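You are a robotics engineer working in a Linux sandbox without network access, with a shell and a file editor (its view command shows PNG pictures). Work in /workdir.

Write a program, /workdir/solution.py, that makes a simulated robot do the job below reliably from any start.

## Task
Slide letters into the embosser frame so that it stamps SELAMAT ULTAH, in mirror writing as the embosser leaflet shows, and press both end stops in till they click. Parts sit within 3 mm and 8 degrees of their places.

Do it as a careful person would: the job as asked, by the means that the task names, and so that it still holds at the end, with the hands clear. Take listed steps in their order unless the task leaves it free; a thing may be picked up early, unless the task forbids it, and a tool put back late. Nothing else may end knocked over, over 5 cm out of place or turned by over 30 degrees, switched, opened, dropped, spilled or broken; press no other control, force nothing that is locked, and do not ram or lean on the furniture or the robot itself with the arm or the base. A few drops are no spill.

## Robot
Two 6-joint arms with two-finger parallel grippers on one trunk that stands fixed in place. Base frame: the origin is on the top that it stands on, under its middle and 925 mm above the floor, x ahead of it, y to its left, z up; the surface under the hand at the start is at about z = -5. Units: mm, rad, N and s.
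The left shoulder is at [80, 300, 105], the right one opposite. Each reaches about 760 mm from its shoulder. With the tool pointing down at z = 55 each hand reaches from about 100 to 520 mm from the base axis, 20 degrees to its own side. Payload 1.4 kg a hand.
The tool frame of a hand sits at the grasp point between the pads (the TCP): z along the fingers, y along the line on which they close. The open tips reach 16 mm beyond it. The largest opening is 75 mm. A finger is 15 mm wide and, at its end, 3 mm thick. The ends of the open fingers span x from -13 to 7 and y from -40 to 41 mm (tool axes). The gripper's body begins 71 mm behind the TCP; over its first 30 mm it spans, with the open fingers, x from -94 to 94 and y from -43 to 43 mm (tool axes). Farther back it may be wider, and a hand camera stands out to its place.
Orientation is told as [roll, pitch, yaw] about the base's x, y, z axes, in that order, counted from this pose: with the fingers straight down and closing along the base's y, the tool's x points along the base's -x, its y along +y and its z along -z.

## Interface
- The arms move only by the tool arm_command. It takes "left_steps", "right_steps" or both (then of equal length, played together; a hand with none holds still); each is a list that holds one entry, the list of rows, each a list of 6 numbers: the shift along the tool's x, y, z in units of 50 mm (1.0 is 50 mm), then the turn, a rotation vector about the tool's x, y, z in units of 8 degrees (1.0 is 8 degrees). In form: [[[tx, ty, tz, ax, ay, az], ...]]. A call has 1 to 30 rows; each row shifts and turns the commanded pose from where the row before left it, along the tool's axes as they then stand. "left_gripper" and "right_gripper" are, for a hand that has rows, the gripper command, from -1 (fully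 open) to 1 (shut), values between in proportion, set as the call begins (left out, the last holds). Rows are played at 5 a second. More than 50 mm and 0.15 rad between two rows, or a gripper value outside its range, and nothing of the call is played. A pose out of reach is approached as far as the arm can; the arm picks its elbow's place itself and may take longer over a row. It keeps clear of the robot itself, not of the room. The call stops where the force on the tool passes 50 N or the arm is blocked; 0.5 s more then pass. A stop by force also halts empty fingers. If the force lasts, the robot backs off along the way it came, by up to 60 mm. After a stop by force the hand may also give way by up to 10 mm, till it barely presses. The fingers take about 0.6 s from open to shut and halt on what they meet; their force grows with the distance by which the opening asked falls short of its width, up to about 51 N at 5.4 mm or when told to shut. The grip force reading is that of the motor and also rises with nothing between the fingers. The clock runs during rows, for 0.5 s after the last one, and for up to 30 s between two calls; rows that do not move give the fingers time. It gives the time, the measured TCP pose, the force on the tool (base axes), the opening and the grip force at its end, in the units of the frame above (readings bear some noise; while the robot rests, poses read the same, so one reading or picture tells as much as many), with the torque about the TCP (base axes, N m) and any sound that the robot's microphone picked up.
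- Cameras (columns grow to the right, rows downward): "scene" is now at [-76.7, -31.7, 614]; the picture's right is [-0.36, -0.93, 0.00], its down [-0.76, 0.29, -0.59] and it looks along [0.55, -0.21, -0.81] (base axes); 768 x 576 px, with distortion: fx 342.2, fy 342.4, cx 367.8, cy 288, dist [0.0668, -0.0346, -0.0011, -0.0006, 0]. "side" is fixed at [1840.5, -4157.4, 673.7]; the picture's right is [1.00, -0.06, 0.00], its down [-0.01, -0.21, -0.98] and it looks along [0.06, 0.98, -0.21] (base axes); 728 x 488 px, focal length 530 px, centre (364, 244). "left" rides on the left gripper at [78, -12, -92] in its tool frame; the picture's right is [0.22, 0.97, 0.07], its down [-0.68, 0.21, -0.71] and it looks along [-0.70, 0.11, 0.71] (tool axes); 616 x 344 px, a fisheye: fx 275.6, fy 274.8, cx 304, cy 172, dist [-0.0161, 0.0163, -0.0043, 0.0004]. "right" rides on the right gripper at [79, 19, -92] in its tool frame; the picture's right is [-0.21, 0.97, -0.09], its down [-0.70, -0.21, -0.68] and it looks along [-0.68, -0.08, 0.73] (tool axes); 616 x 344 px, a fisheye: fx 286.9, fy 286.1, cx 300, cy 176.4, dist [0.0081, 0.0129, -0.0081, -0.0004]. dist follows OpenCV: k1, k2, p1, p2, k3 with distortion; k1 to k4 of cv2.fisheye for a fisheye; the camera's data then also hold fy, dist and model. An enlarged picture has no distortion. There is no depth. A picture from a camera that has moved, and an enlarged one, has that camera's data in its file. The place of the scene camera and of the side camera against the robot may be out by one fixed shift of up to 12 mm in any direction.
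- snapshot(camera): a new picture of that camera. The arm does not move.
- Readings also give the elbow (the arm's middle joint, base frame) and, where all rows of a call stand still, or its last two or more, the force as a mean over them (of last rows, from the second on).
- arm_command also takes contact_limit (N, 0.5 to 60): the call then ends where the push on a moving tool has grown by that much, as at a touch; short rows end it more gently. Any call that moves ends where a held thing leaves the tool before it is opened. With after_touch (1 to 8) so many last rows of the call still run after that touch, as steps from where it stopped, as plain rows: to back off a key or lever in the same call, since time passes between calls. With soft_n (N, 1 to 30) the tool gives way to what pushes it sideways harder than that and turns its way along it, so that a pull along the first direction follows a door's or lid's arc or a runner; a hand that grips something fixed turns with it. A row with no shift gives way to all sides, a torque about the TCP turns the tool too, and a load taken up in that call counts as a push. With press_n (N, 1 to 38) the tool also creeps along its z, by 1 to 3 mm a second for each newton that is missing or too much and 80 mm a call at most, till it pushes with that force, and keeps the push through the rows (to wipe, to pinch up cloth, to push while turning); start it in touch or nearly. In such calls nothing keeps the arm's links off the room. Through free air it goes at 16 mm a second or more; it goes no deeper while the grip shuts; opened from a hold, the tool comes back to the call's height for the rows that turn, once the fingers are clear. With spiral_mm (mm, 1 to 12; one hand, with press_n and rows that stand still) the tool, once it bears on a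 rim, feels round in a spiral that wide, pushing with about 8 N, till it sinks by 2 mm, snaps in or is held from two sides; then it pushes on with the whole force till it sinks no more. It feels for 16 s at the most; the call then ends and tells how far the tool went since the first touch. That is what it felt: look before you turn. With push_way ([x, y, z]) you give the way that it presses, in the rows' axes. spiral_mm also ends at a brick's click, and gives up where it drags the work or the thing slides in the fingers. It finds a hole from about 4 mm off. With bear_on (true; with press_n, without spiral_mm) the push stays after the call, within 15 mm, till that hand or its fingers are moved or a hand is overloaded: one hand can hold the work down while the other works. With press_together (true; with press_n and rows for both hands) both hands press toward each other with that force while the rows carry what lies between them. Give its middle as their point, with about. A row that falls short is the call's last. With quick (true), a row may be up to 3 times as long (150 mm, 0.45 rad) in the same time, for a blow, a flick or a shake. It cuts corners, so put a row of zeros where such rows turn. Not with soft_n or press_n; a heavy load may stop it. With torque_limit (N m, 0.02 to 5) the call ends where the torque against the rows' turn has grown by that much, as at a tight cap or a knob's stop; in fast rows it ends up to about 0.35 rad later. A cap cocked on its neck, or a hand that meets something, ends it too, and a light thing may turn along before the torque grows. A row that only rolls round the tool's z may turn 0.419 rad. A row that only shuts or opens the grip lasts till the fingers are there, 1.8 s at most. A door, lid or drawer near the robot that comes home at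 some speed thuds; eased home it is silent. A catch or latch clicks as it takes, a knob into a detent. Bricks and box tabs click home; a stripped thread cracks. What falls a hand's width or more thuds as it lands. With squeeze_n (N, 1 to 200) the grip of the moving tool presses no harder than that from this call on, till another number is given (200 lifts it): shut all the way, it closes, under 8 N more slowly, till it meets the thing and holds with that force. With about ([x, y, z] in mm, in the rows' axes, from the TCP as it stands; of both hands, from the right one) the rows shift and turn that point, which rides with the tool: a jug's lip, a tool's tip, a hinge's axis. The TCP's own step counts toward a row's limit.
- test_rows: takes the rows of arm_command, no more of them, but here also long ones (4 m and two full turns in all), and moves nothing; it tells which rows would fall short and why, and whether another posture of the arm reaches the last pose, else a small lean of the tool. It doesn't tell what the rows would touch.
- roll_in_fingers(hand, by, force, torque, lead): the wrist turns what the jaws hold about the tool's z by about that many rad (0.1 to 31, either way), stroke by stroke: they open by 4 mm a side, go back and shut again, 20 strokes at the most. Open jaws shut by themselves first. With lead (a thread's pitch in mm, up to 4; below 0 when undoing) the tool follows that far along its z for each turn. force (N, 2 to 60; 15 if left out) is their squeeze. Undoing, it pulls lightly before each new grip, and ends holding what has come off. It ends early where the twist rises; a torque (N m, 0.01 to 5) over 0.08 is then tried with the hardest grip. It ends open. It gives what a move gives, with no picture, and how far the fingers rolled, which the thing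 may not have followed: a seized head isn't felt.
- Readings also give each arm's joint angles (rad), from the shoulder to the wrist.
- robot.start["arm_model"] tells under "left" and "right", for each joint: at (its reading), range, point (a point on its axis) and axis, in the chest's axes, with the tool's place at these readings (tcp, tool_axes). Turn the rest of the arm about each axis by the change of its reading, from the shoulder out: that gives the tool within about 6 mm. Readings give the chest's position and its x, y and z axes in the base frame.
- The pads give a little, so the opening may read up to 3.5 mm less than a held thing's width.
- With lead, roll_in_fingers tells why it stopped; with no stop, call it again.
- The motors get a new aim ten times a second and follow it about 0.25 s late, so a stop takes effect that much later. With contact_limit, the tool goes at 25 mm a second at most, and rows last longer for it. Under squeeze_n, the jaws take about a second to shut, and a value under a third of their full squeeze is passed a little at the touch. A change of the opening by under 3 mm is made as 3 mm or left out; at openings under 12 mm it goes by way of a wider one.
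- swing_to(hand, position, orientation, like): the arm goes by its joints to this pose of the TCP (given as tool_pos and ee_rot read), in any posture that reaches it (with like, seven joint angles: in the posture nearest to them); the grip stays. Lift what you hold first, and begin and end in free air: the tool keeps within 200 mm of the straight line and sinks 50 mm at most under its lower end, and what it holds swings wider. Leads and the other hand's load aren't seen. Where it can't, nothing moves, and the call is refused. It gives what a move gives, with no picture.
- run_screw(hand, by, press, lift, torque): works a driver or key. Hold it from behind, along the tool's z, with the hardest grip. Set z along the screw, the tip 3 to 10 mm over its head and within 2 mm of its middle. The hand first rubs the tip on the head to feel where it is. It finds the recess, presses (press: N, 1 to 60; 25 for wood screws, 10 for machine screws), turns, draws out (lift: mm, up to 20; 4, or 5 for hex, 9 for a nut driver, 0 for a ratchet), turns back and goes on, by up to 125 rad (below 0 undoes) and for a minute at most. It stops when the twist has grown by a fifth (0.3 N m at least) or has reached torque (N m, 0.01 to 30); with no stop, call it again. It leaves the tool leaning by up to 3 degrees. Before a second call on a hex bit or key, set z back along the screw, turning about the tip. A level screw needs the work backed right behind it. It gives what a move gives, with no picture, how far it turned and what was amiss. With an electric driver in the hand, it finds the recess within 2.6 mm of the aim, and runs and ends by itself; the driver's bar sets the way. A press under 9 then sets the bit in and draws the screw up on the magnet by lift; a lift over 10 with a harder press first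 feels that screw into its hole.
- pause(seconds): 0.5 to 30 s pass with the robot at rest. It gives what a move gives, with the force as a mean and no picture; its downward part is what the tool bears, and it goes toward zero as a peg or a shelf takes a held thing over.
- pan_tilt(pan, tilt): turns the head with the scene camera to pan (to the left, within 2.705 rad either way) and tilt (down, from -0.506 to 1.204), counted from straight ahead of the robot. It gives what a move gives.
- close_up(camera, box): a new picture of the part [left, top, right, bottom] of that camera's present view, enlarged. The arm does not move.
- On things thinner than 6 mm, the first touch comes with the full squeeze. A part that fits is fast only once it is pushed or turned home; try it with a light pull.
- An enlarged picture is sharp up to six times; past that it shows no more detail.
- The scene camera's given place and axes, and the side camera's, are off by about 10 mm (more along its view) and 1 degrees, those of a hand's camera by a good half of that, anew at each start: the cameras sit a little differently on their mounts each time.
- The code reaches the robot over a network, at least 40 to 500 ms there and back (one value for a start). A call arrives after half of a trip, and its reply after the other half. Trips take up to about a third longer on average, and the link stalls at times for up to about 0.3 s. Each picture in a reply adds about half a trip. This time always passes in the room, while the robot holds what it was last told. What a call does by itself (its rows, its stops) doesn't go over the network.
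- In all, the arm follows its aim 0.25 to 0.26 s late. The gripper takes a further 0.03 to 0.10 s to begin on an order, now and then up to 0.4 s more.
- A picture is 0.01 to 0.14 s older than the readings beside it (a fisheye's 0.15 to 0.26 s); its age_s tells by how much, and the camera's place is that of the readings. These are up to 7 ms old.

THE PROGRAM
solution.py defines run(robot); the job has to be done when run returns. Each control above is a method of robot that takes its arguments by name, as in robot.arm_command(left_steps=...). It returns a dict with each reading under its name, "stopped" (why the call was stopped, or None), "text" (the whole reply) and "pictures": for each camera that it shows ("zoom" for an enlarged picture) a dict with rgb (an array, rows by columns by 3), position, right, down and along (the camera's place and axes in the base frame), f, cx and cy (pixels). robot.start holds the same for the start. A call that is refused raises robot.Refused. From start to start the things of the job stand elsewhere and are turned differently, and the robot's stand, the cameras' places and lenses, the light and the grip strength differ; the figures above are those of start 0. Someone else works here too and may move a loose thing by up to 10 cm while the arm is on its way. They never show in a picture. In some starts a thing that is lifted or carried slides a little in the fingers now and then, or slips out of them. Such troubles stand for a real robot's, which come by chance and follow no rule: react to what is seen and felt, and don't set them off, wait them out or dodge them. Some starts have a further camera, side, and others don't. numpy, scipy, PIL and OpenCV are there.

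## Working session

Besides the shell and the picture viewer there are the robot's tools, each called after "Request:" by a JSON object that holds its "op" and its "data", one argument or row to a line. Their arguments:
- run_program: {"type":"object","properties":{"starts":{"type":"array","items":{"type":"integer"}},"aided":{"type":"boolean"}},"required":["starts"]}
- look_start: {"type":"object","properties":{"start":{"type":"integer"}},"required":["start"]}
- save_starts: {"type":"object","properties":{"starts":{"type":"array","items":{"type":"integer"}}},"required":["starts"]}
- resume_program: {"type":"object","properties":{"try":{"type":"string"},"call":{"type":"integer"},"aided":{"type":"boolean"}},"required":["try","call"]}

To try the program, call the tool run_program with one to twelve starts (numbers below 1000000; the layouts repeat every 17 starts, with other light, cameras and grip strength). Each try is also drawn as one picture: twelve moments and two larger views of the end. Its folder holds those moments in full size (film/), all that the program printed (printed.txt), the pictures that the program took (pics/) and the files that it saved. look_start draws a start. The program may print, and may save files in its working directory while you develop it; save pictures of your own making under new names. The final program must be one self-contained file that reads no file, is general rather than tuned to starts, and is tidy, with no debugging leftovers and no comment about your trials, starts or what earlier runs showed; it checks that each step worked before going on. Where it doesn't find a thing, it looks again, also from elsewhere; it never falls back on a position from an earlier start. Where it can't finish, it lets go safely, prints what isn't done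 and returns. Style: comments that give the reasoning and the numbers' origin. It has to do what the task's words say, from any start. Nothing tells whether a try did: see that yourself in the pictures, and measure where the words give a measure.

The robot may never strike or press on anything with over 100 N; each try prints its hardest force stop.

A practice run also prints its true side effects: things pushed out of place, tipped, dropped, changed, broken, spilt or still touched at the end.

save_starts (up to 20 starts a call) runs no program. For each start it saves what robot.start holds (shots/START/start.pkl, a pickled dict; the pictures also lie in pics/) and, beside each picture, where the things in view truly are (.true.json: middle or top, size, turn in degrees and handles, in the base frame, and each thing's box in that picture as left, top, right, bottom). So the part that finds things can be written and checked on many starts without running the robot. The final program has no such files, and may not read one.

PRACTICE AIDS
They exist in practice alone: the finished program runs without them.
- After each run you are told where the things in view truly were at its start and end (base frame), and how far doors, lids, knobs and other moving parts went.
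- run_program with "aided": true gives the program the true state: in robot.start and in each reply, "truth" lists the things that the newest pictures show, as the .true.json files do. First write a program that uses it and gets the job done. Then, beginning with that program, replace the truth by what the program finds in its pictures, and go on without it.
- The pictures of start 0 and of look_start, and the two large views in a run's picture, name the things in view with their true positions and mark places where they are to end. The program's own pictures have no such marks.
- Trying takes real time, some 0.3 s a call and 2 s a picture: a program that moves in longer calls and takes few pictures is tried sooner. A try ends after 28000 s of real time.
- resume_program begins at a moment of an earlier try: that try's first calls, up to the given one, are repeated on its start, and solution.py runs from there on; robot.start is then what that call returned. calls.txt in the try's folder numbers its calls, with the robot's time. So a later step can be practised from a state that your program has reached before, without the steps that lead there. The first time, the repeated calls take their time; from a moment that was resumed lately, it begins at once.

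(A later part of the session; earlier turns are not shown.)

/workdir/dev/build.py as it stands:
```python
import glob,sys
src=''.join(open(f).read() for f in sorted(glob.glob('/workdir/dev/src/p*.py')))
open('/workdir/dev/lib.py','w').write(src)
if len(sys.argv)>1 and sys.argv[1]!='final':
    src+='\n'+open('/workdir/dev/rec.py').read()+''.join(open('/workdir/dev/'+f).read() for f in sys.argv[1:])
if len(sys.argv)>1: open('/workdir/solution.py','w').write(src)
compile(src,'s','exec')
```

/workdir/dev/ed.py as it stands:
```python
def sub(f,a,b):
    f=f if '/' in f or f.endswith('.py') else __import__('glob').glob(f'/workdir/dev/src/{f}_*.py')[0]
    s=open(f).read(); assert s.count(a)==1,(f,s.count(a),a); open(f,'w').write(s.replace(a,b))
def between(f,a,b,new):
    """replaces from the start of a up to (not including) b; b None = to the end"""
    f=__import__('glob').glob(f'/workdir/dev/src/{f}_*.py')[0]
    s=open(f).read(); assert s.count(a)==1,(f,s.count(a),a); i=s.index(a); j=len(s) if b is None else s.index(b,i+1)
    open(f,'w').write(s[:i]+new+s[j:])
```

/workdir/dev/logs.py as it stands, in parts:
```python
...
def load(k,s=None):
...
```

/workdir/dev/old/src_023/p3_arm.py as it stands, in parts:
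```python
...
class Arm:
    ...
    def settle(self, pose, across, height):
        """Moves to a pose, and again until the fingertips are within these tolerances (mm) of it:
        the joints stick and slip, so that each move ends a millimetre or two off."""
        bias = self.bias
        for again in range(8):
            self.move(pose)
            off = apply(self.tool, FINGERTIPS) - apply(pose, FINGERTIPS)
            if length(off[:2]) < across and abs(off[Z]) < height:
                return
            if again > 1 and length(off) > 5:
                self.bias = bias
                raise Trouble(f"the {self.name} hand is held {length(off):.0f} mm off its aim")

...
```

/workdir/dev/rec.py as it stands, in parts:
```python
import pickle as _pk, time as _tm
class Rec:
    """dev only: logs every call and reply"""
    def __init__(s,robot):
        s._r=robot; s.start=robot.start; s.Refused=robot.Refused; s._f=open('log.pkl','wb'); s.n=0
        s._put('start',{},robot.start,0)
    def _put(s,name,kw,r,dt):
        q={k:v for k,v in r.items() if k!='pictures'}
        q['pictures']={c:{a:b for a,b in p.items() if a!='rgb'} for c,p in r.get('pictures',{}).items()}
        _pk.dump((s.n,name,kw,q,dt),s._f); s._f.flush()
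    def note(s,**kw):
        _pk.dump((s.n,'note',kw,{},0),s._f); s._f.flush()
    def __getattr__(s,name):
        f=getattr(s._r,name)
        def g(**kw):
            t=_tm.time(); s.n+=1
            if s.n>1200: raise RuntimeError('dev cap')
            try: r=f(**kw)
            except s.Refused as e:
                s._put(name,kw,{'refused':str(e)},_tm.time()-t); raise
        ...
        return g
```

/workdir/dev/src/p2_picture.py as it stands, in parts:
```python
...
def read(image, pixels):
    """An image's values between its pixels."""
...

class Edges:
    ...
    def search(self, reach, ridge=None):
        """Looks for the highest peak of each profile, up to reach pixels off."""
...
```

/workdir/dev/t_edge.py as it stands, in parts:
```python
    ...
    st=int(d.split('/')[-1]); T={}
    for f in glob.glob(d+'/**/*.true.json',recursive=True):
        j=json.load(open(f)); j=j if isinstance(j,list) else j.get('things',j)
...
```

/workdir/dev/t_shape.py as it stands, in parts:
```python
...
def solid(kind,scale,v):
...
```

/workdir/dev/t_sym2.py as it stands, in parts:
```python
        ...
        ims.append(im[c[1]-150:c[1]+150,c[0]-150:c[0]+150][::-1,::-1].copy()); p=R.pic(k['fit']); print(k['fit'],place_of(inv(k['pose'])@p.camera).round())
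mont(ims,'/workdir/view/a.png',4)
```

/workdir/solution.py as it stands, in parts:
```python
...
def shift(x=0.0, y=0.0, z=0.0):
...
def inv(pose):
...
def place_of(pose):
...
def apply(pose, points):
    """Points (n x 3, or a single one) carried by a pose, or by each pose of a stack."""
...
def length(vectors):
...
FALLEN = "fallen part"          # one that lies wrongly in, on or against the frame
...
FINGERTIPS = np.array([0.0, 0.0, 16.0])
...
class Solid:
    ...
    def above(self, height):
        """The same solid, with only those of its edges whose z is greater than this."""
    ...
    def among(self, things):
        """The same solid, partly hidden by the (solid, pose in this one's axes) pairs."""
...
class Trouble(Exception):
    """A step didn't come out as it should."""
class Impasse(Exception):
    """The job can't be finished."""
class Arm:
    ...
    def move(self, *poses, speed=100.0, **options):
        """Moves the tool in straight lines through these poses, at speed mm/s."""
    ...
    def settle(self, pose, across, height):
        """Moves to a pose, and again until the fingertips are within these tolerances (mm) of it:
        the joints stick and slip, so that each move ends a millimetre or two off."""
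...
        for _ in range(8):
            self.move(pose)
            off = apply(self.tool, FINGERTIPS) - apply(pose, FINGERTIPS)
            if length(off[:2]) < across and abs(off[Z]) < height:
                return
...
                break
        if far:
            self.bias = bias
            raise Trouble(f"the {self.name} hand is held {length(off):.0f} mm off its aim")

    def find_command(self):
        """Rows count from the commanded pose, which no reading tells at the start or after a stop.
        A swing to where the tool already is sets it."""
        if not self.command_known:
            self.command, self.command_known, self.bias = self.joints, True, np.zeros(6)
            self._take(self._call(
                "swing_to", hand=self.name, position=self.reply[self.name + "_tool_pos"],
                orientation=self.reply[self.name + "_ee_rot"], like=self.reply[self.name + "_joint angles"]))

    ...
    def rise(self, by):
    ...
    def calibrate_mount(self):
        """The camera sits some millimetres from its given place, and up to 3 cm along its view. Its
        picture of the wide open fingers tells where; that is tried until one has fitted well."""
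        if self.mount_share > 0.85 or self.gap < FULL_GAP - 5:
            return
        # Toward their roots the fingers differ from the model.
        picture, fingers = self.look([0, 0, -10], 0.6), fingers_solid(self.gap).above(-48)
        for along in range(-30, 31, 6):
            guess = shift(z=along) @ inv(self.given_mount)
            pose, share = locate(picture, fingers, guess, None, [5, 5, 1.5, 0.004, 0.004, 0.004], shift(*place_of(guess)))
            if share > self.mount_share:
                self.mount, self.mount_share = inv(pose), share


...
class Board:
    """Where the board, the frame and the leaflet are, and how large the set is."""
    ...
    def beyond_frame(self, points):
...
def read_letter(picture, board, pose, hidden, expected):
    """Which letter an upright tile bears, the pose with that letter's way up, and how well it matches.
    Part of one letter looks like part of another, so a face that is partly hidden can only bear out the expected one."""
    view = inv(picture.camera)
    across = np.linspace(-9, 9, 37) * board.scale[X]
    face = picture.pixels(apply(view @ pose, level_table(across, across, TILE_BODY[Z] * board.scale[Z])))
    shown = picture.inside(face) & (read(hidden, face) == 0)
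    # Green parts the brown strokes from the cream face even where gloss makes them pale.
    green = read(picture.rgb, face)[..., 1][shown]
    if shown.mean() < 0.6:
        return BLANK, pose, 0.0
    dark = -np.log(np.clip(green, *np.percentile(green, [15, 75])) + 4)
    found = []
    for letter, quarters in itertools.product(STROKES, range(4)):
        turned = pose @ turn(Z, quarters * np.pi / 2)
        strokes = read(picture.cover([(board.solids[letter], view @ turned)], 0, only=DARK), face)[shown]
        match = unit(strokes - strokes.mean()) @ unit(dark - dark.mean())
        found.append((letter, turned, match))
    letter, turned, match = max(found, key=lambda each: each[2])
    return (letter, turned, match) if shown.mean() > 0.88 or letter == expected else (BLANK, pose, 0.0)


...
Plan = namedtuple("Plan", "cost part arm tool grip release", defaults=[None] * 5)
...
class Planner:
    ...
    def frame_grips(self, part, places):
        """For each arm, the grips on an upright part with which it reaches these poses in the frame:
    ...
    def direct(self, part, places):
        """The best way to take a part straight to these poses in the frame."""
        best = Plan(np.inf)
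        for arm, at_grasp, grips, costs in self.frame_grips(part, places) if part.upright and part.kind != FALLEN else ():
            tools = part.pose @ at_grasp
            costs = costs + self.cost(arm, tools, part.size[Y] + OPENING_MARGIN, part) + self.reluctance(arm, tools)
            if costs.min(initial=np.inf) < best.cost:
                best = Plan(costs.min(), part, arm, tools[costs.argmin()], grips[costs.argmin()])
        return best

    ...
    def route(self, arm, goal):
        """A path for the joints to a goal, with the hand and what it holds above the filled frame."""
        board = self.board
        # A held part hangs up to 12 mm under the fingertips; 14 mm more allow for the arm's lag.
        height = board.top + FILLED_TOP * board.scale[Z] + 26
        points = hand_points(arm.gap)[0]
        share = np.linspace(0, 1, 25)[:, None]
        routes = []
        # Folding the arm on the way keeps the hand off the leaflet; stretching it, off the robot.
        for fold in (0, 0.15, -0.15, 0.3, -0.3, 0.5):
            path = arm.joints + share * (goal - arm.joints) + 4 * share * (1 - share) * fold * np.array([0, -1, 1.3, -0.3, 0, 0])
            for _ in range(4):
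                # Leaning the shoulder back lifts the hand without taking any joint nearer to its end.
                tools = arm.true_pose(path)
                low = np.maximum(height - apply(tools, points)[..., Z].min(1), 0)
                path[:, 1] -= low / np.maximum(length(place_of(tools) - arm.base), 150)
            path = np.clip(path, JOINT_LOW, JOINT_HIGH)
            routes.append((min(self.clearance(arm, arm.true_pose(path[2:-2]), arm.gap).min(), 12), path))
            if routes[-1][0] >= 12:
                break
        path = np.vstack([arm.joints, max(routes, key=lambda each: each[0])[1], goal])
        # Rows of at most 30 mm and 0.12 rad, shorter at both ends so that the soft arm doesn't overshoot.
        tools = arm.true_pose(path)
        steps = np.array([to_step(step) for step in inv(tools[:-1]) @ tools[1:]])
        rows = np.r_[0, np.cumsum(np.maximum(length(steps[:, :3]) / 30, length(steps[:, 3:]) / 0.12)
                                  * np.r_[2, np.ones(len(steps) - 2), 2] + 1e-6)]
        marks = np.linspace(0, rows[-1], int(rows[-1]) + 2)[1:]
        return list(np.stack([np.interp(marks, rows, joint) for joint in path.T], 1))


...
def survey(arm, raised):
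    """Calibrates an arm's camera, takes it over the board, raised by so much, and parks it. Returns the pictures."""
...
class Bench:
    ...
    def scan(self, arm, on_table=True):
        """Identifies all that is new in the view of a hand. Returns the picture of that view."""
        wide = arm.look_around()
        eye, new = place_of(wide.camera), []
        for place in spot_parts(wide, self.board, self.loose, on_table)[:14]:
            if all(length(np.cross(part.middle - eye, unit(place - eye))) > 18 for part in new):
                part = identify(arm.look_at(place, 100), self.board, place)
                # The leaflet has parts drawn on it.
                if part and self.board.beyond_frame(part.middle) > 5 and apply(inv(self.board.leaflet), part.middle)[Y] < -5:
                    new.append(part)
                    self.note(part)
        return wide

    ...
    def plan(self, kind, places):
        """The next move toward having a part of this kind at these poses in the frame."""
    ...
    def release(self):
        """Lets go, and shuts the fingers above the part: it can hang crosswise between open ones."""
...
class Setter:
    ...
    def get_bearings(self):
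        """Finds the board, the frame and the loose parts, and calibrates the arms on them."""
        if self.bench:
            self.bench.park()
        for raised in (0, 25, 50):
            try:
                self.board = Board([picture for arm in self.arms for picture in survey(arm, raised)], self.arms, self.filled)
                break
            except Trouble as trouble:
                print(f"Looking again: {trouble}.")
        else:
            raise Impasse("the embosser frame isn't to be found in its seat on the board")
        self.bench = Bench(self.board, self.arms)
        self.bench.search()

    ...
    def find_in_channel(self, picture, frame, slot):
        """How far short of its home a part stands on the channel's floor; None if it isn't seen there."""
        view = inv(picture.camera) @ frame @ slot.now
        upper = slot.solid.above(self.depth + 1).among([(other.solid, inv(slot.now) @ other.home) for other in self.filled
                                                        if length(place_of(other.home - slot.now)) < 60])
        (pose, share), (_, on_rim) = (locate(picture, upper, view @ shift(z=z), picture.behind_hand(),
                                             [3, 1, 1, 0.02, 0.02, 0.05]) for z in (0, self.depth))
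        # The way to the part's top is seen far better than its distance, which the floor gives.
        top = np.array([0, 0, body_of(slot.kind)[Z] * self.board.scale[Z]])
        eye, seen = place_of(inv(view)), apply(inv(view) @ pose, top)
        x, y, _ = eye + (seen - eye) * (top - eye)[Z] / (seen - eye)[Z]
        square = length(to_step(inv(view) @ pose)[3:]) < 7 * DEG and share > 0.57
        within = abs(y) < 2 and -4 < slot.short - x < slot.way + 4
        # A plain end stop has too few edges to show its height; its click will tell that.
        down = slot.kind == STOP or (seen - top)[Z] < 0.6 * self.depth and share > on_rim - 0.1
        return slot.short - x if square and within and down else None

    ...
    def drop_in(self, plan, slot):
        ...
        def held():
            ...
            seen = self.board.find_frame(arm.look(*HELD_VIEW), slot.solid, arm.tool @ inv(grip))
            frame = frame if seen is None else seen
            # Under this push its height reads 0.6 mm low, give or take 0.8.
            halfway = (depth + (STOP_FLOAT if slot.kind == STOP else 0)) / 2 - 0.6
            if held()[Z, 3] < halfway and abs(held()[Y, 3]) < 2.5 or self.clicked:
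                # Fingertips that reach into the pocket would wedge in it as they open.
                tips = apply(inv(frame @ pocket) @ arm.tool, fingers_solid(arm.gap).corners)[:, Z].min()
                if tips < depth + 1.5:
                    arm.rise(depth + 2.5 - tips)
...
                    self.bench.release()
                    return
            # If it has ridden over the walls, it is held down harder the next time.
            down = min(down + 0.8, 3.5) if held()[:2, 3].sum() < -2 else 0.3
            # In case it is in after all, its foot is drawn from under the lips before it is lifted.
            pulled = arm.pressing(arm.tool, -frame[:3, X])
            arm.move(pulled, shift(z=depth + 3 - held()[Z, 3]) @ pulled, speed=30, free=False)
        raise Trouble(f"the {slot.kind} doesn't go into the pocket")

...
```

```bash
cd /workdir/dev; cat > e9.py <<'E'
from ed import *
sub('p8','''                    arm.rise(depth + 2.5 - tips)
                self.bench.release()
                return
''','''                    arm.rise(depth + 2.5 - tips)
                # A sticking joint can jump on so short a move, and lift the part out again.
                if held()[Z, 3] < depth - 1 or self.clicked:
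                    self.bench.release()
                    return
''')
between('p3','''        bias = self.bias
        for again in range(8):''','    def find_command','''        bias, far = self.bias, 0
        for _ in range(8):
            self.move(pose)
            off = apply(self.tool, FINGERTIPS) - apply(pose, FINGERTIPS)
            if length(off[:2]) < across and abs(off[Z]) < height:
                return
            # Once, that may be a joint's jump; three times running, something is in the way.
            far = far + 1 if length(off) > 5 else 0
            if far == 3:
                break
        if far:
            self.bias = bias
            raise Trouble(f"the {self.name} hand is held {length(off):.0f} mm off its aim")

''')
sub('p3',"# Once, that may be a joint's jump; three times running, something is in the way.","# One wide miss may be a joint's jump; after three running, something is in the way.")
E
PYTHONPATH=. python e9.py; python build.py final
cat > unused.py <<'E'
import ast,re,collections
s=open('/workdir/solution.py').read(); T=ast.parse(s)
loads=collections.Counter([n.id for n in ast.walk(T) if isinstance(n,ast.Name) and isinstance(n.ctx,ast.Load)]+[n.attr for n in ast.walk(T) if isinstance(n,ast.Attribute) and isinstance(n.ctx,ast.Load)])
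for n in ast.walk(T):
    if isinstance(n,(ast.FunctionDef,ast.ClassDef)) and not loads[n.name] and not n.name.startswith('__'): print('def',n.name)
    if isinstance(n,ast.Attribute) and isinstance(n.ctx,ast.Store) and not loads[n.attr]: print('attr',n.attr,n.lineno)
    if isinstance(n,ast.alias) and not loads[n.asname or n.name]: print('import',n.name)
    if isinstance(n,ast.Name) and isinstance(n.ctx,ast.Store) and not loads[n.id] and n.id!='_': print('name',n.id,n.lineno)
    if isinstance(n,ast.FunctionDef):
        l={m.id for m in ast.walk(n) if isinstance(m,ast.Name) and isinstance(m.ctx,ast.Load)}
        for v in {m.id for m in ast.walk(n) if isinstance(m,ast.Name) and isinstance(m.ctx,ast.Store)}|{a.arg for a in n.args.args}:
            if v not in l and v not in('_','self'): print('local',n.name,v)
print('lines',s.count('\n'),'long',[i+1 for i,l in enumerate(s.split('\n')) if len(l)>125])
print([l.strip() for l in s.split('\n') if re.search(r'truth|open\(|trial|start \d|run \d|debug|TODO',l)])
E
python unused.py; cat src/p2_picture.py | sed -n 1,75p
```

```text
local find_fallen total
def run
local edges _eye
lines 2061 long [1482, 1636]
[]


# ---------------------------------------------------------------------------------------------
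# Pictures, and fitting shapes to their edges
# ---------------------------------------------------------------------------------------------

# Grain makes slopes of 1 or 2 grey levels a pixel; at this one an edge is half sure.
SURE_SLOPE = 4.3


class Picture:
    """An enlarged, and so undistorted, picture of a hand camera."""

    def __init__(self, data, arm):
        self.rgb = cv2.GaussianBlur(np.asarray(data["rgb"], np.float32), (0, 0), 0.7)
        # On a root scale, which keeps the contrast of mid-grey, edges in the hand's shadow count too.
        self.root = 2 * np.sqrt(128 * (self.rgb + 8))
        self.focal, self.centre = data["f"], np.array([data["cx"], data["cy"]])
        self.size = np.array(self.rgb.shape[1::-1])
        self.arm, self.joints, self.gap = arm, arm.joints, arm.gap
        self.correction = np.zeros(6)       # what the board shows of the camera's pose beyond the readings

    @property
    def tool(self):
        return self.arm.true_pose(self.joints) @ from_step(self.correction)

    @property
    def camera(self):
        return self.tool @ self.arm.mount

    def pixels(self, points):
        """Where points given in the camera's axes appear."""
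        return points[..., :2] / np.maximum(points[..., 2:], 1.0) * self.focal + self.centre

    def rays(self, pixels):
        return np.concatenate([(pixels - self.centre) / self.focal, np.ones_like(pixels[..., :1])], -1)

    def on_level(self, pixels, height):
        """Where the rays through these pixels meet a level plane."""
        camera = self.camera
        rays = self.rays(np.asarray(pixels, float)) @ camera[:3, :3].T
        return place_of(camera) + rays * (height - camera[Z, 3]) / np.minimum(rays[..., 2:], -1e-3)

    def inside(self, pixels, margin=2):
        return ((pixels >= margin) & (pixels < self.size - 1 - margin)).all(-1)

    def colours(self, points, hidden):
        """The colours at a table of points (base axes), and whether the picture shows each."""
        points = apply(inv(self.camera), points)
        pixels = self.pixels(points)
        return read(self.rgb, pixels), self.inside(pixels) & (points[..., Z] > 20) & (read(hidden, pixels) == 0)

    def cover(self, things, margin, only=None):
        """A mask of what the (solid, pose in the camera's axes) pairs hide, wider by margin pixels;
        if a material is given, only of their pieces of that."""
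        mask = np.zeros(self.rgb.shape[:2], np.uint8)
        for solid, pose in things:
            for material, corners in solid.pieces:
                points = apply(pose, corners)
                if points[:, Z].max() > 20 and only in (None, material):
                    hull = cv2.convexHull(self.pixels(points).round().astype(np.int32))
                    cv2.fillConvexPoly(mask, hull, 1)
                    cv2.polylines(mask, [hull], True, 1, 1 + 2 * int(margin))
        return mask

    def behind_hand(self):
        """A mask of the fingers, wider by 1 mm at their tips, and of the gripper's body."""
        tool = inv(self.arm.mount)
        mask = self.cover([(fingers_solid(self.gap), tool)], 1 + self.focal / 130)
        columns, rows = np.meshgrid(np.arange(self.size[0]), np.arange(self.size[1]))
        rays = self.rays(np.dstack([columns, rows]).astype(float)) @ tool[:3, :3]
        # From the camera, the body hides all that is more than 72 degrees off the tool's z.
        mask[-rays[..., X] > 3 * rays[..., Z]] = 1
        return mask
```

```bash
cd /workdir/dev; sed -n '1482p;1636p' ../solution.py; cat > e10.py <<'E'
from ed import *
sub('p6','''        for arm, at_grasp, grips, costs in self.frame_grips(part, places) if part.upright and part.kind != FALLEN else ():
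''','''        if not part.upright or part.kind == FALLEN:
            return best
        for arm, at_grasp, grips, costs in self.frame_grips(part, places):
''')
sub('p6','''            path = arm.joints + share * (goal - arm.joints) + 4 * share * (1 - share) * fold * np.array([0, -1, 1.3, -0.3, 0, 0])
''','''            folded = fold * np.array([0, -1, 1.3, -0.3, 0, 0])
            path = arm.joints + share * (goal - arm.joints) + 4 * share * (1 - share) * folded
''')
E
PYTHONPATH=. python e10.py; python build.py final; python unused.py; awk 'length>120{print FILENAME": "FNR": "length}' src/*
```

```text
            path = arm.joints + share * (goal - arm.joints) + 4 * share * (1 - share) * fold * np.array([0, -1, 1.3, -0.3, 0, 0])
                best = min([self.planner.direct(part, places) for part in parts] + [Plan(np.inf)], key=lambda plan: plan.cost)
local find_fallen total
def run
local edges _eye
lines 2064 long [1639]
[]
src/p1_geometry.py: 290: 123
src/p3_arm.py: 258: 122
src/p5_parts.py: 136: 121
src/p7_job.py: 89: 125
src/p7_job.py: 137: 126
src/p8_set.py: 57: 125
src/p8_set.py: 82: 122
```

```bash
cd /workdir/dev; awk 'length>120{print FILENAME": "$0}' src/*; cat > e11.py <<'E'
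from ed import *
sub('p7','''                best = min([self.planner.direct(part, places) for part in parts] + [Plan(np.inf)], key=lambda plan: plan.cost)
''','''                best = min((self.planner.direct(part, places) for part in parts),
                           key=lambda plan: plan.cost, default=Plan(np.inf))
''')
sub('p7','''                if part and self.board.beyond_frame(part.middle) > 5 and apply(inv(self.board.leaflet), part.middle)[Y] < -5:
''','''                if (part and self.board.beyond_frame(part.middle) > 5
                        and apply(inv(self.board.leaflet), part.middle)[Y] < -5):
''')
sub('p3','''[5, 5, 1.5, 0.004, 0.004, 0.004], shift(*place_of(guess)))''','''[5, 5, 1.5, 0.004, 0.004, 0.004],
                                 shift(*place_of(guess)))''')
sub('p5','''    Part of one letter looks like part of another, so a face that is partly hidden can only bear out the expected one."""''',
'''    Part of one letter looks like part of another, so a partly hidden face can only bear out the expected one."""''')
sub('p8','''        else:
            raise Impasse("the embosser frame''','''        else:
            raise Impasse("the embosser frame''')
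sub('p8','''                self.board = Board([picture for arm in self.arms for picture in survey(arm, raised)], self.arms, self.filled)
''','''                pictures = [picture for arm in self.arms for picture in survey(arm, raised)]
                self.board = Board(pictures, self.arms, self.filled)
''')
sub('p8','''        upper = slot.solid.above(self.depth + 1).among([(other.solid, inv(slot.now) @ other.home) for other in self.filled
                                                        if length(place_of(other.home - slot.now)) < 60])
''','''        near = [other for other in self.filled if length(place_of(other.home - slot.now)) < 60]
        upper = slot.solid.above(self.depth + 1).among([(other.solid, inv(slot.now) @ other.home) for other in near])
''')
E
PYTHONPATH=. python e11.py; python build.py final; python unused.py; md5sum ../solution.py
```

```text
src/p1_geometry.py:     return np.array([(start, wall), (lips, wall), (lips, wall - 1.4), (lips + 2.9, SLOT_WIDTH / 2), (end, SLOT_WIDTH / 2)])
src/p3_arm.py:             pose, share = locate(picture, fingers, guess, None, [5, 5, 1.5, 0.004, 0.004, 0.004], shift(*place_of(guess)))
src/p5_parts.py:     Part of one letter looks like part of another, so a face that is partly hidden can only bear out the expected one."""
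src/p7_job.py:                 if part and self.board.beyond_frame(part.middle) > 5 and apply(inv(self.board.leaflet), part.middle)[Y] < -5:
src/p7_job.py:                 best = min([self.planner.direct(part, places) for part in parts] + [Plan(np.inf)], key=lambda plan: plan.cost)
src/p8_set.py:                 self.board = Board([picture for arm in self.arms for picture in survey(arm, raised)], self.arms, self.filled)
src/p8_set.py:         upper = slot.solid.above(self.depth + 1).among([(other.solid, inv(slot.now) @ other.home) for other in self.filled
local find_fallen total
def run
local edges _eye
lines 2068 long []
[]
df5dff36a68dbb234f3adb62d2eda046  ../solution.py
```

Request:
{"op": "run_program", "data": {
  "starts": [1000,1001,1002,1003,1004,1005,1006,1007,1008]
}}

```text
start 1000: the program ran to its end; ended at 892 s after 589 calls; force stops 0; side effects: none; picture: runs/024_start1000/film.png
truly, at the start (base frame, mm): letter s tile middle [451.0, 0.0, 20.0], turned 133.0 degrees; letter e tile middle [325.0, -282.0, 20.0], turned -58.0 degrees; letter l tile middle [504.0, -192.0, 20.0], turned 61.0 degrees; letter a tile middle [254.0, 293.0, 20.0], turned -93.0 degrees; letter m tile middle [403.0, 350.0, 20.0], turned -148.0 degrees; letter a tile middle [547.0, 190.0, 20.0], turned -90.0 degrees; letter t tile middle [396.0, -310.0, 20.0], turned 100.0 degrees; letter u tile middle [266.0, -246.0, 20.0], turned 53.0 degrees; letter a tile middle [287.0, 19.0, 20.0], turned 166.0 degrees; letter l tile middle [456.0, 140.0, 20.0], turned -55.0 degrees; letter t tile middle [355.0, -156.0, 20.0], turned -85.0 degrees; letter h tile middle [536.0, 59.0, 20.0], turned 153.0 degrees; end stop middle [524.0, 139.0, 18.0], turned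 -139.0 degrees; end stop middle [498.0, -63.0, 18.0], turned -88.0 degrees; letter k tile middle [387.0, 235.0, 20.0], turned -90.0 degrees; letter f tile middle [386.0, -193.0, 20.0], turned -90.0 degrees
truly, at the end (base frame, mm): letter s tile middle [388.0, -53.0, 33.0], turned 90.0 degrees; letter e tile middle [388.0, -33.0, 33.0], turned -90.0 degrees; letter l tile middle [341.0, -12.0, 33.0], turned -90.0 degrees; letter a tile middle [342.0, 28.0, 33.0], turned -90.0 degrees; letter m tile middle [388.0, 28.0, 33.0], turned -90.0 degrees; letter a tile middle [388.0, 49.0, 33.0], turned -90.0 degrees; letter t tile middle [388.0, 69.0, 33.0], turned -90.0 degrees; letter u tile middle [341.0, -33.0, 33.0], turned -90.0 degrees; letter a tile middle [388.0, 8.0, 33.0], turned -90.0 degrees; letter l tile middle [388.0, -13.0, 33.0], turned -90.0 degrees; letter t tile middle [342.0, 8.0, 33.0], turned -90.0 degrees; letter h tile middle [342.0, 49.0, 33.0], turned 90.0 degrees; end stop middle [389.0, 92.0, 31.0], turned 90.0 degrees; end stop middle [342.0, 72.0, 31.0], turned -90.0 degrees; letter k tile middle [387.0, 235.0, 20.0], turned -90.0 degrees; letter f tile middle [386.0, -193.0, 20.0], turned -90.0 degrees
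All letters are set and both end stops have clicked.

start 1001: the program ran to its end; ended at 686 s after 500 calls; force stops 0; side effects: none; picture: runs/024_start1001/film.png
truly, at the start (base frame, mm): letter s tile middle [407.0, -8.0, 15.0], turned -4.0 degrees; letter e tile middle [403.0, -93.0, 15.0], turned -140.0 degrees; letter l tile middle [259.0, -315.0, 15.0], turned -162.0 degrees; letter a tile middle [213.0, -129.0, 15.0], turned 149.0 degrees; letter m tile middle [478.0, -138.0, 15.0], turned 166.0 degrees; letter a tile middle [384.0, -318.0, 15.0], turned 101.0 degrees; letter t tile middle [425.0, -304.0, 15.0], turned -79.0 degrees; letter u tile middle [346.0, -340.0, 15.0], turned 138.0 degrees; letter a tile middle [269.0, -252.0, 15.0], turned -79.0 degrees; letter l tile middle [255.0, -75.0, 15.0], turned -121.0 degrees; letter t tile middle [280.0, 19.0, 15.0], turned 60.0 degrees; letter h tile middle [450.0, 21.0, 15.0], turned -89.0 degrees; end stop middle [498.0, -5.0, 13.0], turned -12.0 degrees; end stop middle [396.0, 116.0, 13.0], turned 65.0 degrees; letter f tile middle [311.0, -317.0, 15.0], turned -97.0 degrees; embosser board middle [343.0, -126.0, 3.0], turned -97.0 degrees
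truly, at the end (base frame, mm): letter s tile middle [327.0, -193.0, 26.0], turned 83.0 degrees; letter e tile middle [329.0, -174.0, 26.0], turned -97.0 degrees; letter l tile middle [332.0, -156.0, 26.0], turned -97.0 degrees; letter a tile middle [294.0, -115.0, 26.0], turned -97.0 degrees; letter m tile middle [336.0, -119.0, 26.0], turned -97.0 degrees; letter a tile middle [338.0, -101.0, 26.0], turned -97.0 degrees; letter t tile middle [341.0, -83.0, 26.0], turned -97.0 degrees; letter u tile middle [287.0, -170.0, 26.0], turned -97.0 degrees; letter a tile middle [334.0, -138.0, 26.0], turned -97.0 degrees; letter l tile middle [290.0, -152.0, 26.0], turned -97.0 degrees; letter t tile middle [292.0, -133.0, 26.0], turned -97.0 degrees; letter h tile middle [296.0, -97.0, 26.0], turned -97.0 degrees; end stop middle [299.0, -76.0, 25.0], turned 83.0 degrees; end stop middle [343.0, -62.0, 25.0], turned -97.0 degrees; letter f tile middle [311.0, -317.0, 15.0], turned -97.0 degrees; embosser frame middle [314.0, -123.0, 14.0], turned -97.0 degrees
All letters are set and both end stops have clicked.

start 1002: the program ran to its end; ended at 1096 s after 595 calls; force stops 0; side effects: none; picture: runs/024_start1002/film.png
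truly, at the start (base frame, mm): letter s tile middle [246.0, 26.0, 18.0], turned 6.0 degrees; letter e tile middle [319.0, 222.0, 18.0], turned -136.0 degrees; letter l tile middle [489.0, -182.0, 18.0], turned 168.0 degrees; letter a tile middle [275.0, -155.0, 18.0], turned -1.0 degrees; letter m tile middle [339.0, -206.0, 18.0], turned -9.0 degrees; letter a tile middle [436.0, -16.0, 18.0], turned -157.0 degrees; letter t tile middle [498.0, -12.0, 18.0], turned -152.0 degrees; letter u tile middle [480.0, 103.0, 18.0], turned -128.0 degrees; letter a tile middle [509.0, -127.0, 18.0], turned 53.0 degrees; letter l tile middle [434.0, -63.0, 18.0], turned 111.0 degrees; letter t tile middle [227.0, 70.0, 18.0], turned 79.0 degrees; letter h tile middle [455.0, -167.0, 18.0], turned -157.0 degrees; end stop middle [271.0, 223.0, 17.0], turned 95.0 degrees; end stop middle [434.0, -356.0, 17.0], turned 47.0 degrees; letter f tile middle [382.0, -278.0, 18.0], turned -85.0 degrees; letter k tile middle [345.0, 123.0, 18.0], turned -85.0 degrees
truly, at the end (base frame, mm): letter s tile middle [372.0, -147.0, 29.0], turned 95.0 degrees; letter e tile middle [370.0, -128.0, 29.0], turned -85.0 degrees; letter l tile middle [325.0, -113.0, 29.0], turned -85.0 degrees; letter a tile middle [363.0, -52.0, 29.0], turned -85.0 degrees; letter m tile middle [365.0, -71.0, 29.0], turned -85.0 degrees; letter a tile middle [367.0, -90.0, 29.0], turned -85.0 degrees; letter t tile middle [361.0, -33.0, 29.0], turned -84.0 degrees; letter u tile middle [326.0, -132.0, 29.0], turned -85.0 degrees; letter a tile middle [321.0, -75.0, 29.0], turned -85.0 degrees; letter l tile middle [368.0, -109.0, 29.0], turned -85.0 degrees; letter t tile middle [323.0, -94.0, 29.0],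 turned -85.0 degrees; letter h tile middle [319.0, -56.0, 29.0], turned -85.0 degrees; end stop middle [317.0, -34.0, 27.0], turned 95.0 degrees; end stop middle [359.0, -11.0, 27.0], turned 95.0 degrees; letter f tile middle [382.0, -278.0, 18.0], turned -85.0 degrees; letter k tile middle [345.0, 123.0, 18.0], turned -85.0 degrees
Trying again: the A hasn't left the fingers.
All letters are set and both end stops have clicked.

start 1003: the program ran to its end; ended at 802 s after 581 calls; force stops 0; side effects: none; picture: runs/024_start1003/film.png
truly, at the start (base frame, mm): letter s tile middle [365.0, 113.0, 21.0], turned 98.0 degrees; letter e tile middle [179.0, -221.0, 21.0], turned -156.0 degrees; letter l tile middle [494.0, -303.0, 21.0], turned 20.0 degrees; letter a tile middle [323.0, 10.0, 21.0], turned -114.0 degrees; letter m tile middle [471.0, -45.0, 21.0], turned -31.0 degrees; letter a tile middle [205.0, -123.0, 21.0], turned 63.0 degrees; letter t tile middle [223.0, -277.0, 21.0], turned 178.0 degrees; letter u tile middle [273.0, 197.0, 21.0], turned -159.0 degrees; letter a tile middle [408.0, -390.0, 21.0], turned -45.0 degrees; letter l tile middle [483.0, -101.0, 21.0], turned -147.0 degrees; letter t tile middle [438.0, -140.0, 21.0], turned 156.0 degrees; letter h tile middle [437.0, -89.0, 21.0], turned 112.0 degrees; end stop middle [464.0, 71.0, 19.0], turned 126.0 degrees; end stop middle [382.0, 5.0, 19.0], turned 100.0 degrees; letter f tile middle [326.0, -348.0, 21.0], turned -89.0 degrees; embosser board middle [334.0, -122.0, 7.0], turned -89.0 degrees
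truly, at the end (base frame, mm): letter s tile middle [327.0, -201.0, 35.0], turned 91.0 degrees; letter e tile middle [326.0, -179.0, 35.0], turned -89.0 degrees; letter l tile middle [277.0, -158.0, 35.0], turned -89.0 degrees; letter a tile middle [326.0, -136.0, 35.0], turned -89.0 degrees; letter m tile middle [325.0, -115.0, 35.0], turned -89.0 degrees; letter a tile middle [325.0, -93.0, 35.0], turned -89.0 degrees; letter t tile middle [277.0, -137.0, 35.0], turned -89.0 degrees; letter u tile middle [277.0, -180.0, 35.0], turned -89.0 degrees; letter a tile middle [277.0, -115.0, 35.0], turned -89.0 degrees; letter l tile middle [326.0, -158.0, 35.0], turned -89.0 degrees; letter t tile middle [325.0, -71.0, 35.0], turned -90.0 degrees; letter h tile middle [276.0, -94.0, 35.0], turned -89.0 degrees; end stop middle [276.0, -69.0, 33.0], turned 91.0 degrees; end stop middle [325.0, -47.0, 33.0], turned 91.0 degrees; letter f tile middle [326.0, -348.0, 21.0], turned -89.0 degrees; embosser frame middle [301.0, -121.0, 20.0], turned -89.0 degrees
All letters are set and both end stops have clicked.

start 1004: the program ran to its end; ended at 741 s after 551 calls; force stops 0; side effects: none; picture: runs/024_start1004/film.png
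truly, at the start (base frame, mm): letter s tile middle [345.0, 4.0, 14.0], turned -5.0 degrees; letter e tile middle [184.0, 190.0, 14.0], turned 101.0 degrees; letter a tile middle [380.0, 251.0, 14.0], turned -62.0 degrees; letter m tile middle [405.0, -79.0, 14.0], turned 131.0 degrees; letter a tile middle [447.0, 322.0, 14.0], turned -9.0 degrees; letter t tile middle [371.0, -40.0, 14.0], turned 109.0 degrees; letter u tile middle [214.0, 311.0, 14.0], turned -75.0 degrees; letter a tile middle [380.0, 15.0, 14.0], turned -127.0 degrees; letter l tile middle [344.0, -234.0, 14.0], turned 57.0 degrees; letter t tile middle [148.0, -107.0, 14.0], turned 9.0 degrees; letter h tile middle [268.0, -32.0, 14.0], turned 6.0 degrees; end stop middle [426.0, 137.0, 13.0], turned 122.0 degrees; end stop middle [450.0, 101.0, 13.0], turned 95.0 degrees; letter k tile middle [326.0, 274.0, 14.0], turned -96.0 degrees; letter f tile middle [286.0, -97.0, 14.0], turned -96.0 degrees; embosser board middle [315.0, 87.0, 3.0], turned -96.0 degrees
truly, at the end (base frame, mm): letter s tile middle [301.0, 24.0, 26.0], turned -96.0 degrees; letter e tile middle [303.0, 41.0, 26.0], turned -96.0 degrees; letter l tile middle [264.0, 64.0, 26.0], turned -96.0 degrees; letter a tile middle [268.0, 99.0, 26.0], turned -96.0 degrees; letter m tile middle [308.0, 95.0, 26.0], turned -96.0 degrees; letter a tile middle [310.0, 112.0, 26.0], turned -96.0 degrees; letter t tile middle [266.0, 81.0, 26.0], turned -96.0 degrees; letter u tile middle [262.0, 46.0, 26.0], turned -96.0 degrees; letter a tile middle [307.0, 77.0, 26.0], turned -96.0 degrees; letter l tile middle [305.0, 59.0, 26.0], turned -96.0 degrees; letter t tile middle [312.0, 130.0, 26.0], turned -96.0 degrees; letter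 h tile middle [269.0, 117.0, 26.0], turned -96.0 degrees; end stop middle [315.0, 150.0, 24.0], turned 83.0 degrees; end stop middle [272.0, 137.0, 24.0], turned 83.0 degrees; letter k tile middle [326.0, 274.0, 14.0], turned -96.0 degrees; letter f tile middle [286.0, -97.0, 14.0], turned -96.0 degrees
All letters are set and both end stops have clicked.

start 1005: the program ran to its end; ended at 1088 s after 753 calls; force stops 0; side effects: none; picture: runs/024_start1005/film.png
truly, at the start (base frame, mm): letter s tile middle [417.0, -207.0, 17.0], turned -72.0 degrees; letter e tile middle [484.0, 210.0, 17.0], turned -23.0 degrees; letter l tile middle [232.0, -290.0, 17.0], turned 42.0 degrees; letter a tile middle [353.0, -338.0, 17.0], turned 73.0 degrees; letter m tile middle [453.0, 98.0, 17.0], turned 90.0 degrees; letter a tile middle [581.0, 132.0, 6.0], turned -80.0 degrees; letter t tile middle [479.0, -268.0, 17.0], turned 22.0 degrees; letter u tile middle [521.0, 181.0, 17.0], turned -173.0 degrees; letter a tile middle [489.0, -23.0, 17.0], turned 159.0 degrees; letter l tile middle [269.0, 64.0, 17.0], turned 88.0 degrees; letter t tile middle [183.0, -124.0, 6.0], turned 131.0 degrees; letter h tile middle [432.0, -82.0, 17.0], turned -92.0 degrees; end stop middle [482.0, -137.0, 16.0], turned 104.0 degrees; end stop middle [269.0, -56.0, 16.0], turned 2.0 degrees; letter f tile middle [361.0, -218.0, 17.0], turned -94.0 degrees; letter k tile middle [386.0, 180.0, 17.0], turned -94.0 degrees
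truly, at the end (base frame, mm): letter s tile middle [371.0, -88.0, 29.0], turned 86.0 degrees; letter e tile middle [372.0, -69.0, 29.0], turned -94.0 degrees; letter l tile middle [373.0, -50.0, 29.0], turned -94.0 degrees; letter a tile middle [375.0, -31.0, 29.0], turned -94.0 degrees; letter m tile middle [376.0, -12.0, 29.0], turned -94.0 degrees; letter a tile middle [332.0, -10.0, 29.0], turned -94.0 degrees; letter t tile middle [378.0, 26.0, 29.0], turned -95.0 degrees; letter u tile middle [329.0, -66.0, 29.0], turned -94.0 degrees; letter a tile middle [377.0, 7.0, 29.0], turned -94.0 degrees; letter l tile middle [330.0, -47.0, 29.0], turned -94.0 degrees; letter t tile middle [331.0, -29.0, 29.0], turned -94.0 degrees; letter h tile middle [333.0, 9.0, 29.0], turned -94.0 degrees; end stop middle [335.0, 31.0, 27.0], turned 87.0 degrees; end stop middle [379.0, 47.0, 27.0], turned -95.0 degrees; letter f tile middle [361.0, -218.0, 17.0], turned -94.0 degrees; letter k tile middle [386.0, 180.0, 17.0], turned -94.0 degrees
All letters are set and both end stops have clicked.

start 1006: the program ran to its end; ended at 1046 s after 665 calls; force stops 0; side effects: none; picture: runs/024_start1006/film.png
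truly, at the start (base frame, mm): letter s tile middle [504.0, -256.0, 14.0], turned -51.0 degrees; letter e tile middle [206.0, -92.0, 14.0], turned 37.0 degrees; letter l tile middle [504.0, -69.0, 14.0], turned -36.0 degrees; letter a tile middle [418.0, -206.0, 14.0], turned -61.0 degrees; letter m tile middle [524.0, -166.0, 14.0], turned -124.0 degrees; letter a tile middle [418.0, -8.0, 14.0], turned -4.0 degrees; letter t tile middle [508.0, 13.0, 14.0], turned 66.0 degrees; letter u tile middle [441.0, -386.0, 14.0], turned -119.0 degrees; letter a tile middle [212.0, -211.0, 14.0], turned -25.0 degrees; letter l tile middle [165.0, 53.0, 0.0], turned -132.0 degrees; letter t tile middle [240.0, -316.0, 14.0], turned -60.0 degrees; letter h tile middle [477.0, 69.0, 14.0], turned -80.0 degrees; end stop middle [397.0, 53.0, 12.0], turned -33.0 degrees; end stop middle [318.0, 205.0, 12.0], turned 114.0 degrees; letter f tile middle [356.0, -326.0, 14.0], turned -89.0 degrees; rice vinegar bottle middle [360.0, 432.0, 111.0], turned 76.0 degrees
truly, at the end (base frame, mm): letter s tile middle [356.0, -188.0, 27.0], turned 91.0 degrees; letter e tile middle [356.0, -167.0, 27.0], turned -89.0 degrees; letter l tile middle [356.0, -147.0, 27.0], turned -89.0 degrees; letter a tile middle [356.0, -127.0, 27.0], turned -89.0 degrees; letter m tile middle [355.0, -107.0, 27.0], turned -89.0 degrees; letter a tile middle [355.0, -86.0, 27.0], turned -89.0 degrees; letter t tile middle [310.0, -127.0, 27.0], turned -89.0 degrees; letter u tile middle [310.0, -168.0, 27.0], turned -89.0 degrees; letter a tile middle [309.0, -107.0, 27.0], turned -89.0 degrees; letter l tile middle [309.0, -148.0, 27.0], turned -89.0 degrees; letter t tile middle [355.0, -66.0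, 27.0], turned -89.0 degrees; letter h tile middle [308.0, -87.0, 27.0], turned -89.0 degrees; end stop middle [355.0, -43.0, 25.0], turned -90.0 degrees; end stop middle [309.0, -64.0, 25.0], turned 90.0 degrees; letter f tile middle [356.0, -326.0, 14.0], turned -89.0 degrees; rice vinegar bottle middle [360.0, 432.0, 111.0], turned 76.0 degrees
All letters are set and both end stops have clicked.

start 1007: the program ran to its end; ended at 816 s after 574 calls; force stops 0; side effects: none; picture: runs/024_start1007/film.png
truly, at the start (base frame, mm): letter s tile middle [231.0, -182.0, 20.0], turned -156.0 degrees; letter e tile middle [350.0, 458.0, 20.0], turned 25.0 degrees; letter l tile middle [484.0, 103.0, 20.0], turned 60.0 degrees; letter a tile middle [446.0, 147.0, 20.0], turned 152.0 degrees; letter m tile middle [138.0, -23.0, 8.0], turned 179.0 degrees; letter a tile middle [469.0, 276.0, 20.0], turned 104.0 degrees; letter t tile middle [429.0, -79.0, 20.0], turned 15.0 degrees; letter u tile middle [352.0, 262.0, 20.0], turned -17.0 degrees; letter a tile middle [373.0, -21.0, 20.0], turned 112.0 degrees; letter l tile middle [440.0, -185.0, 20.0], turned -119.0 degrees; letter t tile middle [422.0, -12.0, 20.0], turned 166.0 degrees; letter h tile middle [176.0, 56.0, 20.0], turned 87.0 degrees; end stop middle [394.0, 67.0, 18.0], turned -48.0 degrees; end stop middle [232.0, 119.0, 18.0], turned 140.0 degrees; letter k tile middle [353.0, 319.0, 20.0], turned -97.0 degrees; embosser board middle [338.0, 107.0, 8.0], turned -97.0 degrees
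truly, at the end (base frame, mm): letter s tile middle [320.0, 35.0, 31.0], turned 83.0 degrees; letter e tile middle [323.0, 55.0, 31.0], turned -97.0 degrees; letter l tile middle [325.0, 75.0, 31.0], turned -97.0 degrees; letter a tile middle [333.0, 136.0, 31.0], turned -97.0 degrees; letter m tile middle [330.0, 116.0, 31.0], turned -97.0 degrees; letter a tile middle [328.0, 95.0, 31.0], turned -97.0 degrees; letter t tile middle [282.0, 101.0, 31.0], turned -97.0 degrees; letter u tile middle [277.0, 61.0, 31.0], turned -97.0 degrees; letter a tile middle [284.0, 121.0, 31.0], turned -97.0 degrees; letter l tile middle [279.0, 81.0, 31.0], turned -97.0 degrees; letter t tile middle [335.0, 156.0, 31.0], turned -97.0 degrees; letter h tile middle [286.0, 141.0, 31.0], turned 83.0 degrees; end stop middle [338.0, 178.0, 30.0], turned -97.0 degrees; end stop middle [289.0, 163.0, 30.0], turned 83.0 degrees; letter k tile middle [353.0, 319.0, 20.0], turned -97.0 degrees; embosser frame middle [306.0, 112.0, 19.0], turned -97.0 degrees
All letters are set and both end stops have clicked.

start 1008: the program ran to its end; ended at 953 s after 598 calls; force stops 0; side effects: none; picture: runs/024_start1008/film.png
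truly, at the start (base frame, mm): letter s tile middle [211.0, -319.0, 16.0], turned -44.0 degrees; letter e tile middle [432.0, -329.0, 16.0], turned 71.0 degrees; letter l tile middle [414.0, 145.0, 16.0], turned -42.0 degrees; letter a tile middle [489.0, -52.0, 16.0], turned 4.0 degrees; letter m tile middle [305.0, -342.0, 16.0], turned -116.0 degrees; letter a tile middle [449.0, -41.0, 16.0], turned -11.0 degrees; letter t tile middle [422.0, -225.0, 16.0], turned -53.0 degrees; letter u tile middle [496.0, -101.0, 16.0], turned -164.0 degrees; letter a tile middle [516.0, 90.0, 16.0], turned 174.0 degrees; letter l tile middle [247.0, -223.0, 16.0], turned -133.0 degrees; letter t tile middle [514.0, 13.0, 16.0], turned 11.0 degrees; letter h tile middle [487.0, -200.0, 16.0], turned -171.0 degrees; end stop middle [263.0, -110.0, 14.0], turned -77.0 degrees; end stop middle [314.0, -231.0, 14.0], turned -173.0 degrees; letter f tile middle [338.0, -300.0, 16.0], turned -97.0 degrees; letter k tile middle [384.0, 93.0, 16.0], turned -97.0 degrees
truly, at the end (base frame, mm): letter s tile middle [355.0, -172.0, 28.0], turned 83.0 degrees; letter e tile middle [357.0, -153.0, 28.0], turned -97.0 degrees; letter l tile middle [316.0, -129.0, 28.0], turned -96.0 degrees; letter a tile middle [366.0, -78.0, 28.0], turned -97.0 degrees; letter m tile middle [363.0, -97.0, 28.0], turned -97.0 degrees; letter a tile middle [361.0, -116.0, 28.0], turned -97.0 degrees; letter t tile middle [319.0, -111.0, 28.0], turned -96.0 degrees; letter u tile middle [314.0, -148.0, 28.0], turned -97.0 degrees; letter a tile middle [321.0, -92.0, 28.0], turned -96.0 degrees; letter l tile middle [359.0, -134.0, 28.0], turned -97.0 degrees; letter t tile middle [368.0, -59.0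, 28.0], turned -97.0 degrees; letter h tile middle [323.0, -73.0, 28.0], turned -96.0 degrees; end stop middle [325.0, -52.0, 26.0], turned -96.0 degrees; end stop middle [370.0, -38.0, 26.0], turned -97.0 degrees; letter f tile middle [338.0, -300.0, 16.0], turned -97.0 degrees; embosser frame middle [341.0, -100.0, 15.0], turned -97.0 degrees
All letters are set and both end stops have clicked.
```

```bash
cd /workdir/dev; cp -r src old/src_024; cp ../solution.py old/solution_024.py; ls ../runs/024_start1002 ../runs/024_start1002/film; cat mont.py; python - <<'E'
import json,glob,cv2,numpy as np
ims=[]
for st in (0,1,5,7,8,9,13,14,34,35,39,41,42,43,47,48,53,61,72,88):
    best=None
    for c in ('scene',):
        f=f'/workdir/shots/{st}/pics/000_{c}'
        try: j=json.load(open(f+'.true.json'))
        except Exception: continue
        j=j if isinstance(j,list) else j.get('things',j)
        for t in j:
            if 'leaflet' in t['name']:
                l,tp,r,b=[max(0,int(v)) for v in t['box']]; im=cv2.imread(f+'.png')[tp:b,l:r]
                if im.shape[1]>150: best=im
    if best is not None:
        im=cv2.resize(best,(380,250),interpolation=cv2.INTER_CUBIC); cv2.putText(im,str(st),(3,16),0,0.6,(0,255,255),2); ims.append(im)
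ims=ims[:12]; ims+=[ims[0]*0]*(-len(ims)%4)
cv2.imwrite('/workdir/view/a.png',np.vstack([np.hstack(ims[i:i+4]) for i in range(0,len(ims),4)]))
E
```

```text
../runs/024_start1002:
calls.txt
film
film.png
pics
printed.txt
solution.py

../runs/024_start1002/film:
00_0s.png
01_50s.png
02_92s.png
03_135s.png
04_198s.png
05_278s.png
06_343s.png
07_478s.png
08_667s.png
09_829s.png
10_969s.png
11_1096s.png
import sys,cv2,numpy as np,os
def mont(files,out,cols=3,w=None,rot=False):
    ims=[]
    for f in files:
        im=cv2.imread(f) if isinstance(f,str) else f
        if rot: im=im[::-1,::-1].copy()
        if w: im=cv2.resize(im,(w,int(im.shape[0]*w/im.shape[1])),interpolation=cv2.INTER_AREA if w<im.shape[1] else cv2.INTER_CUBIC)
        if isinstance(f,str): cv2.putText(im,os.path.basename(f)[:-4],(4,16),0,0.5,(0,255,255),1)
        ims.append(im)
    H=max(i.shape[0] for i in ims);W=max(i.shape[1] for i in ims)
    rows=(len(ims)+cols-1)//cols
    o=np.zeros((rows*H,cols*W,3),np.uint8)
    for k,i in enumerate(ims): o[k//cols*H:k//cols*H+i.shape[0],k%cols*W:k%cols*W+i.shape[1]]=i
    cv2.imwrite(out,o)
if __name__=='__main__':
    out,cols,w=sys.argv[1],int(sys.argv[2]),int(sys.argv[3])
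    mont(sys.argv[4:],out,cols,abs(w) or None,rot=w<0)Traceback (most recent call last):
  File "<stdin>", line 16, in <module>
IndexError: list index out of range
```

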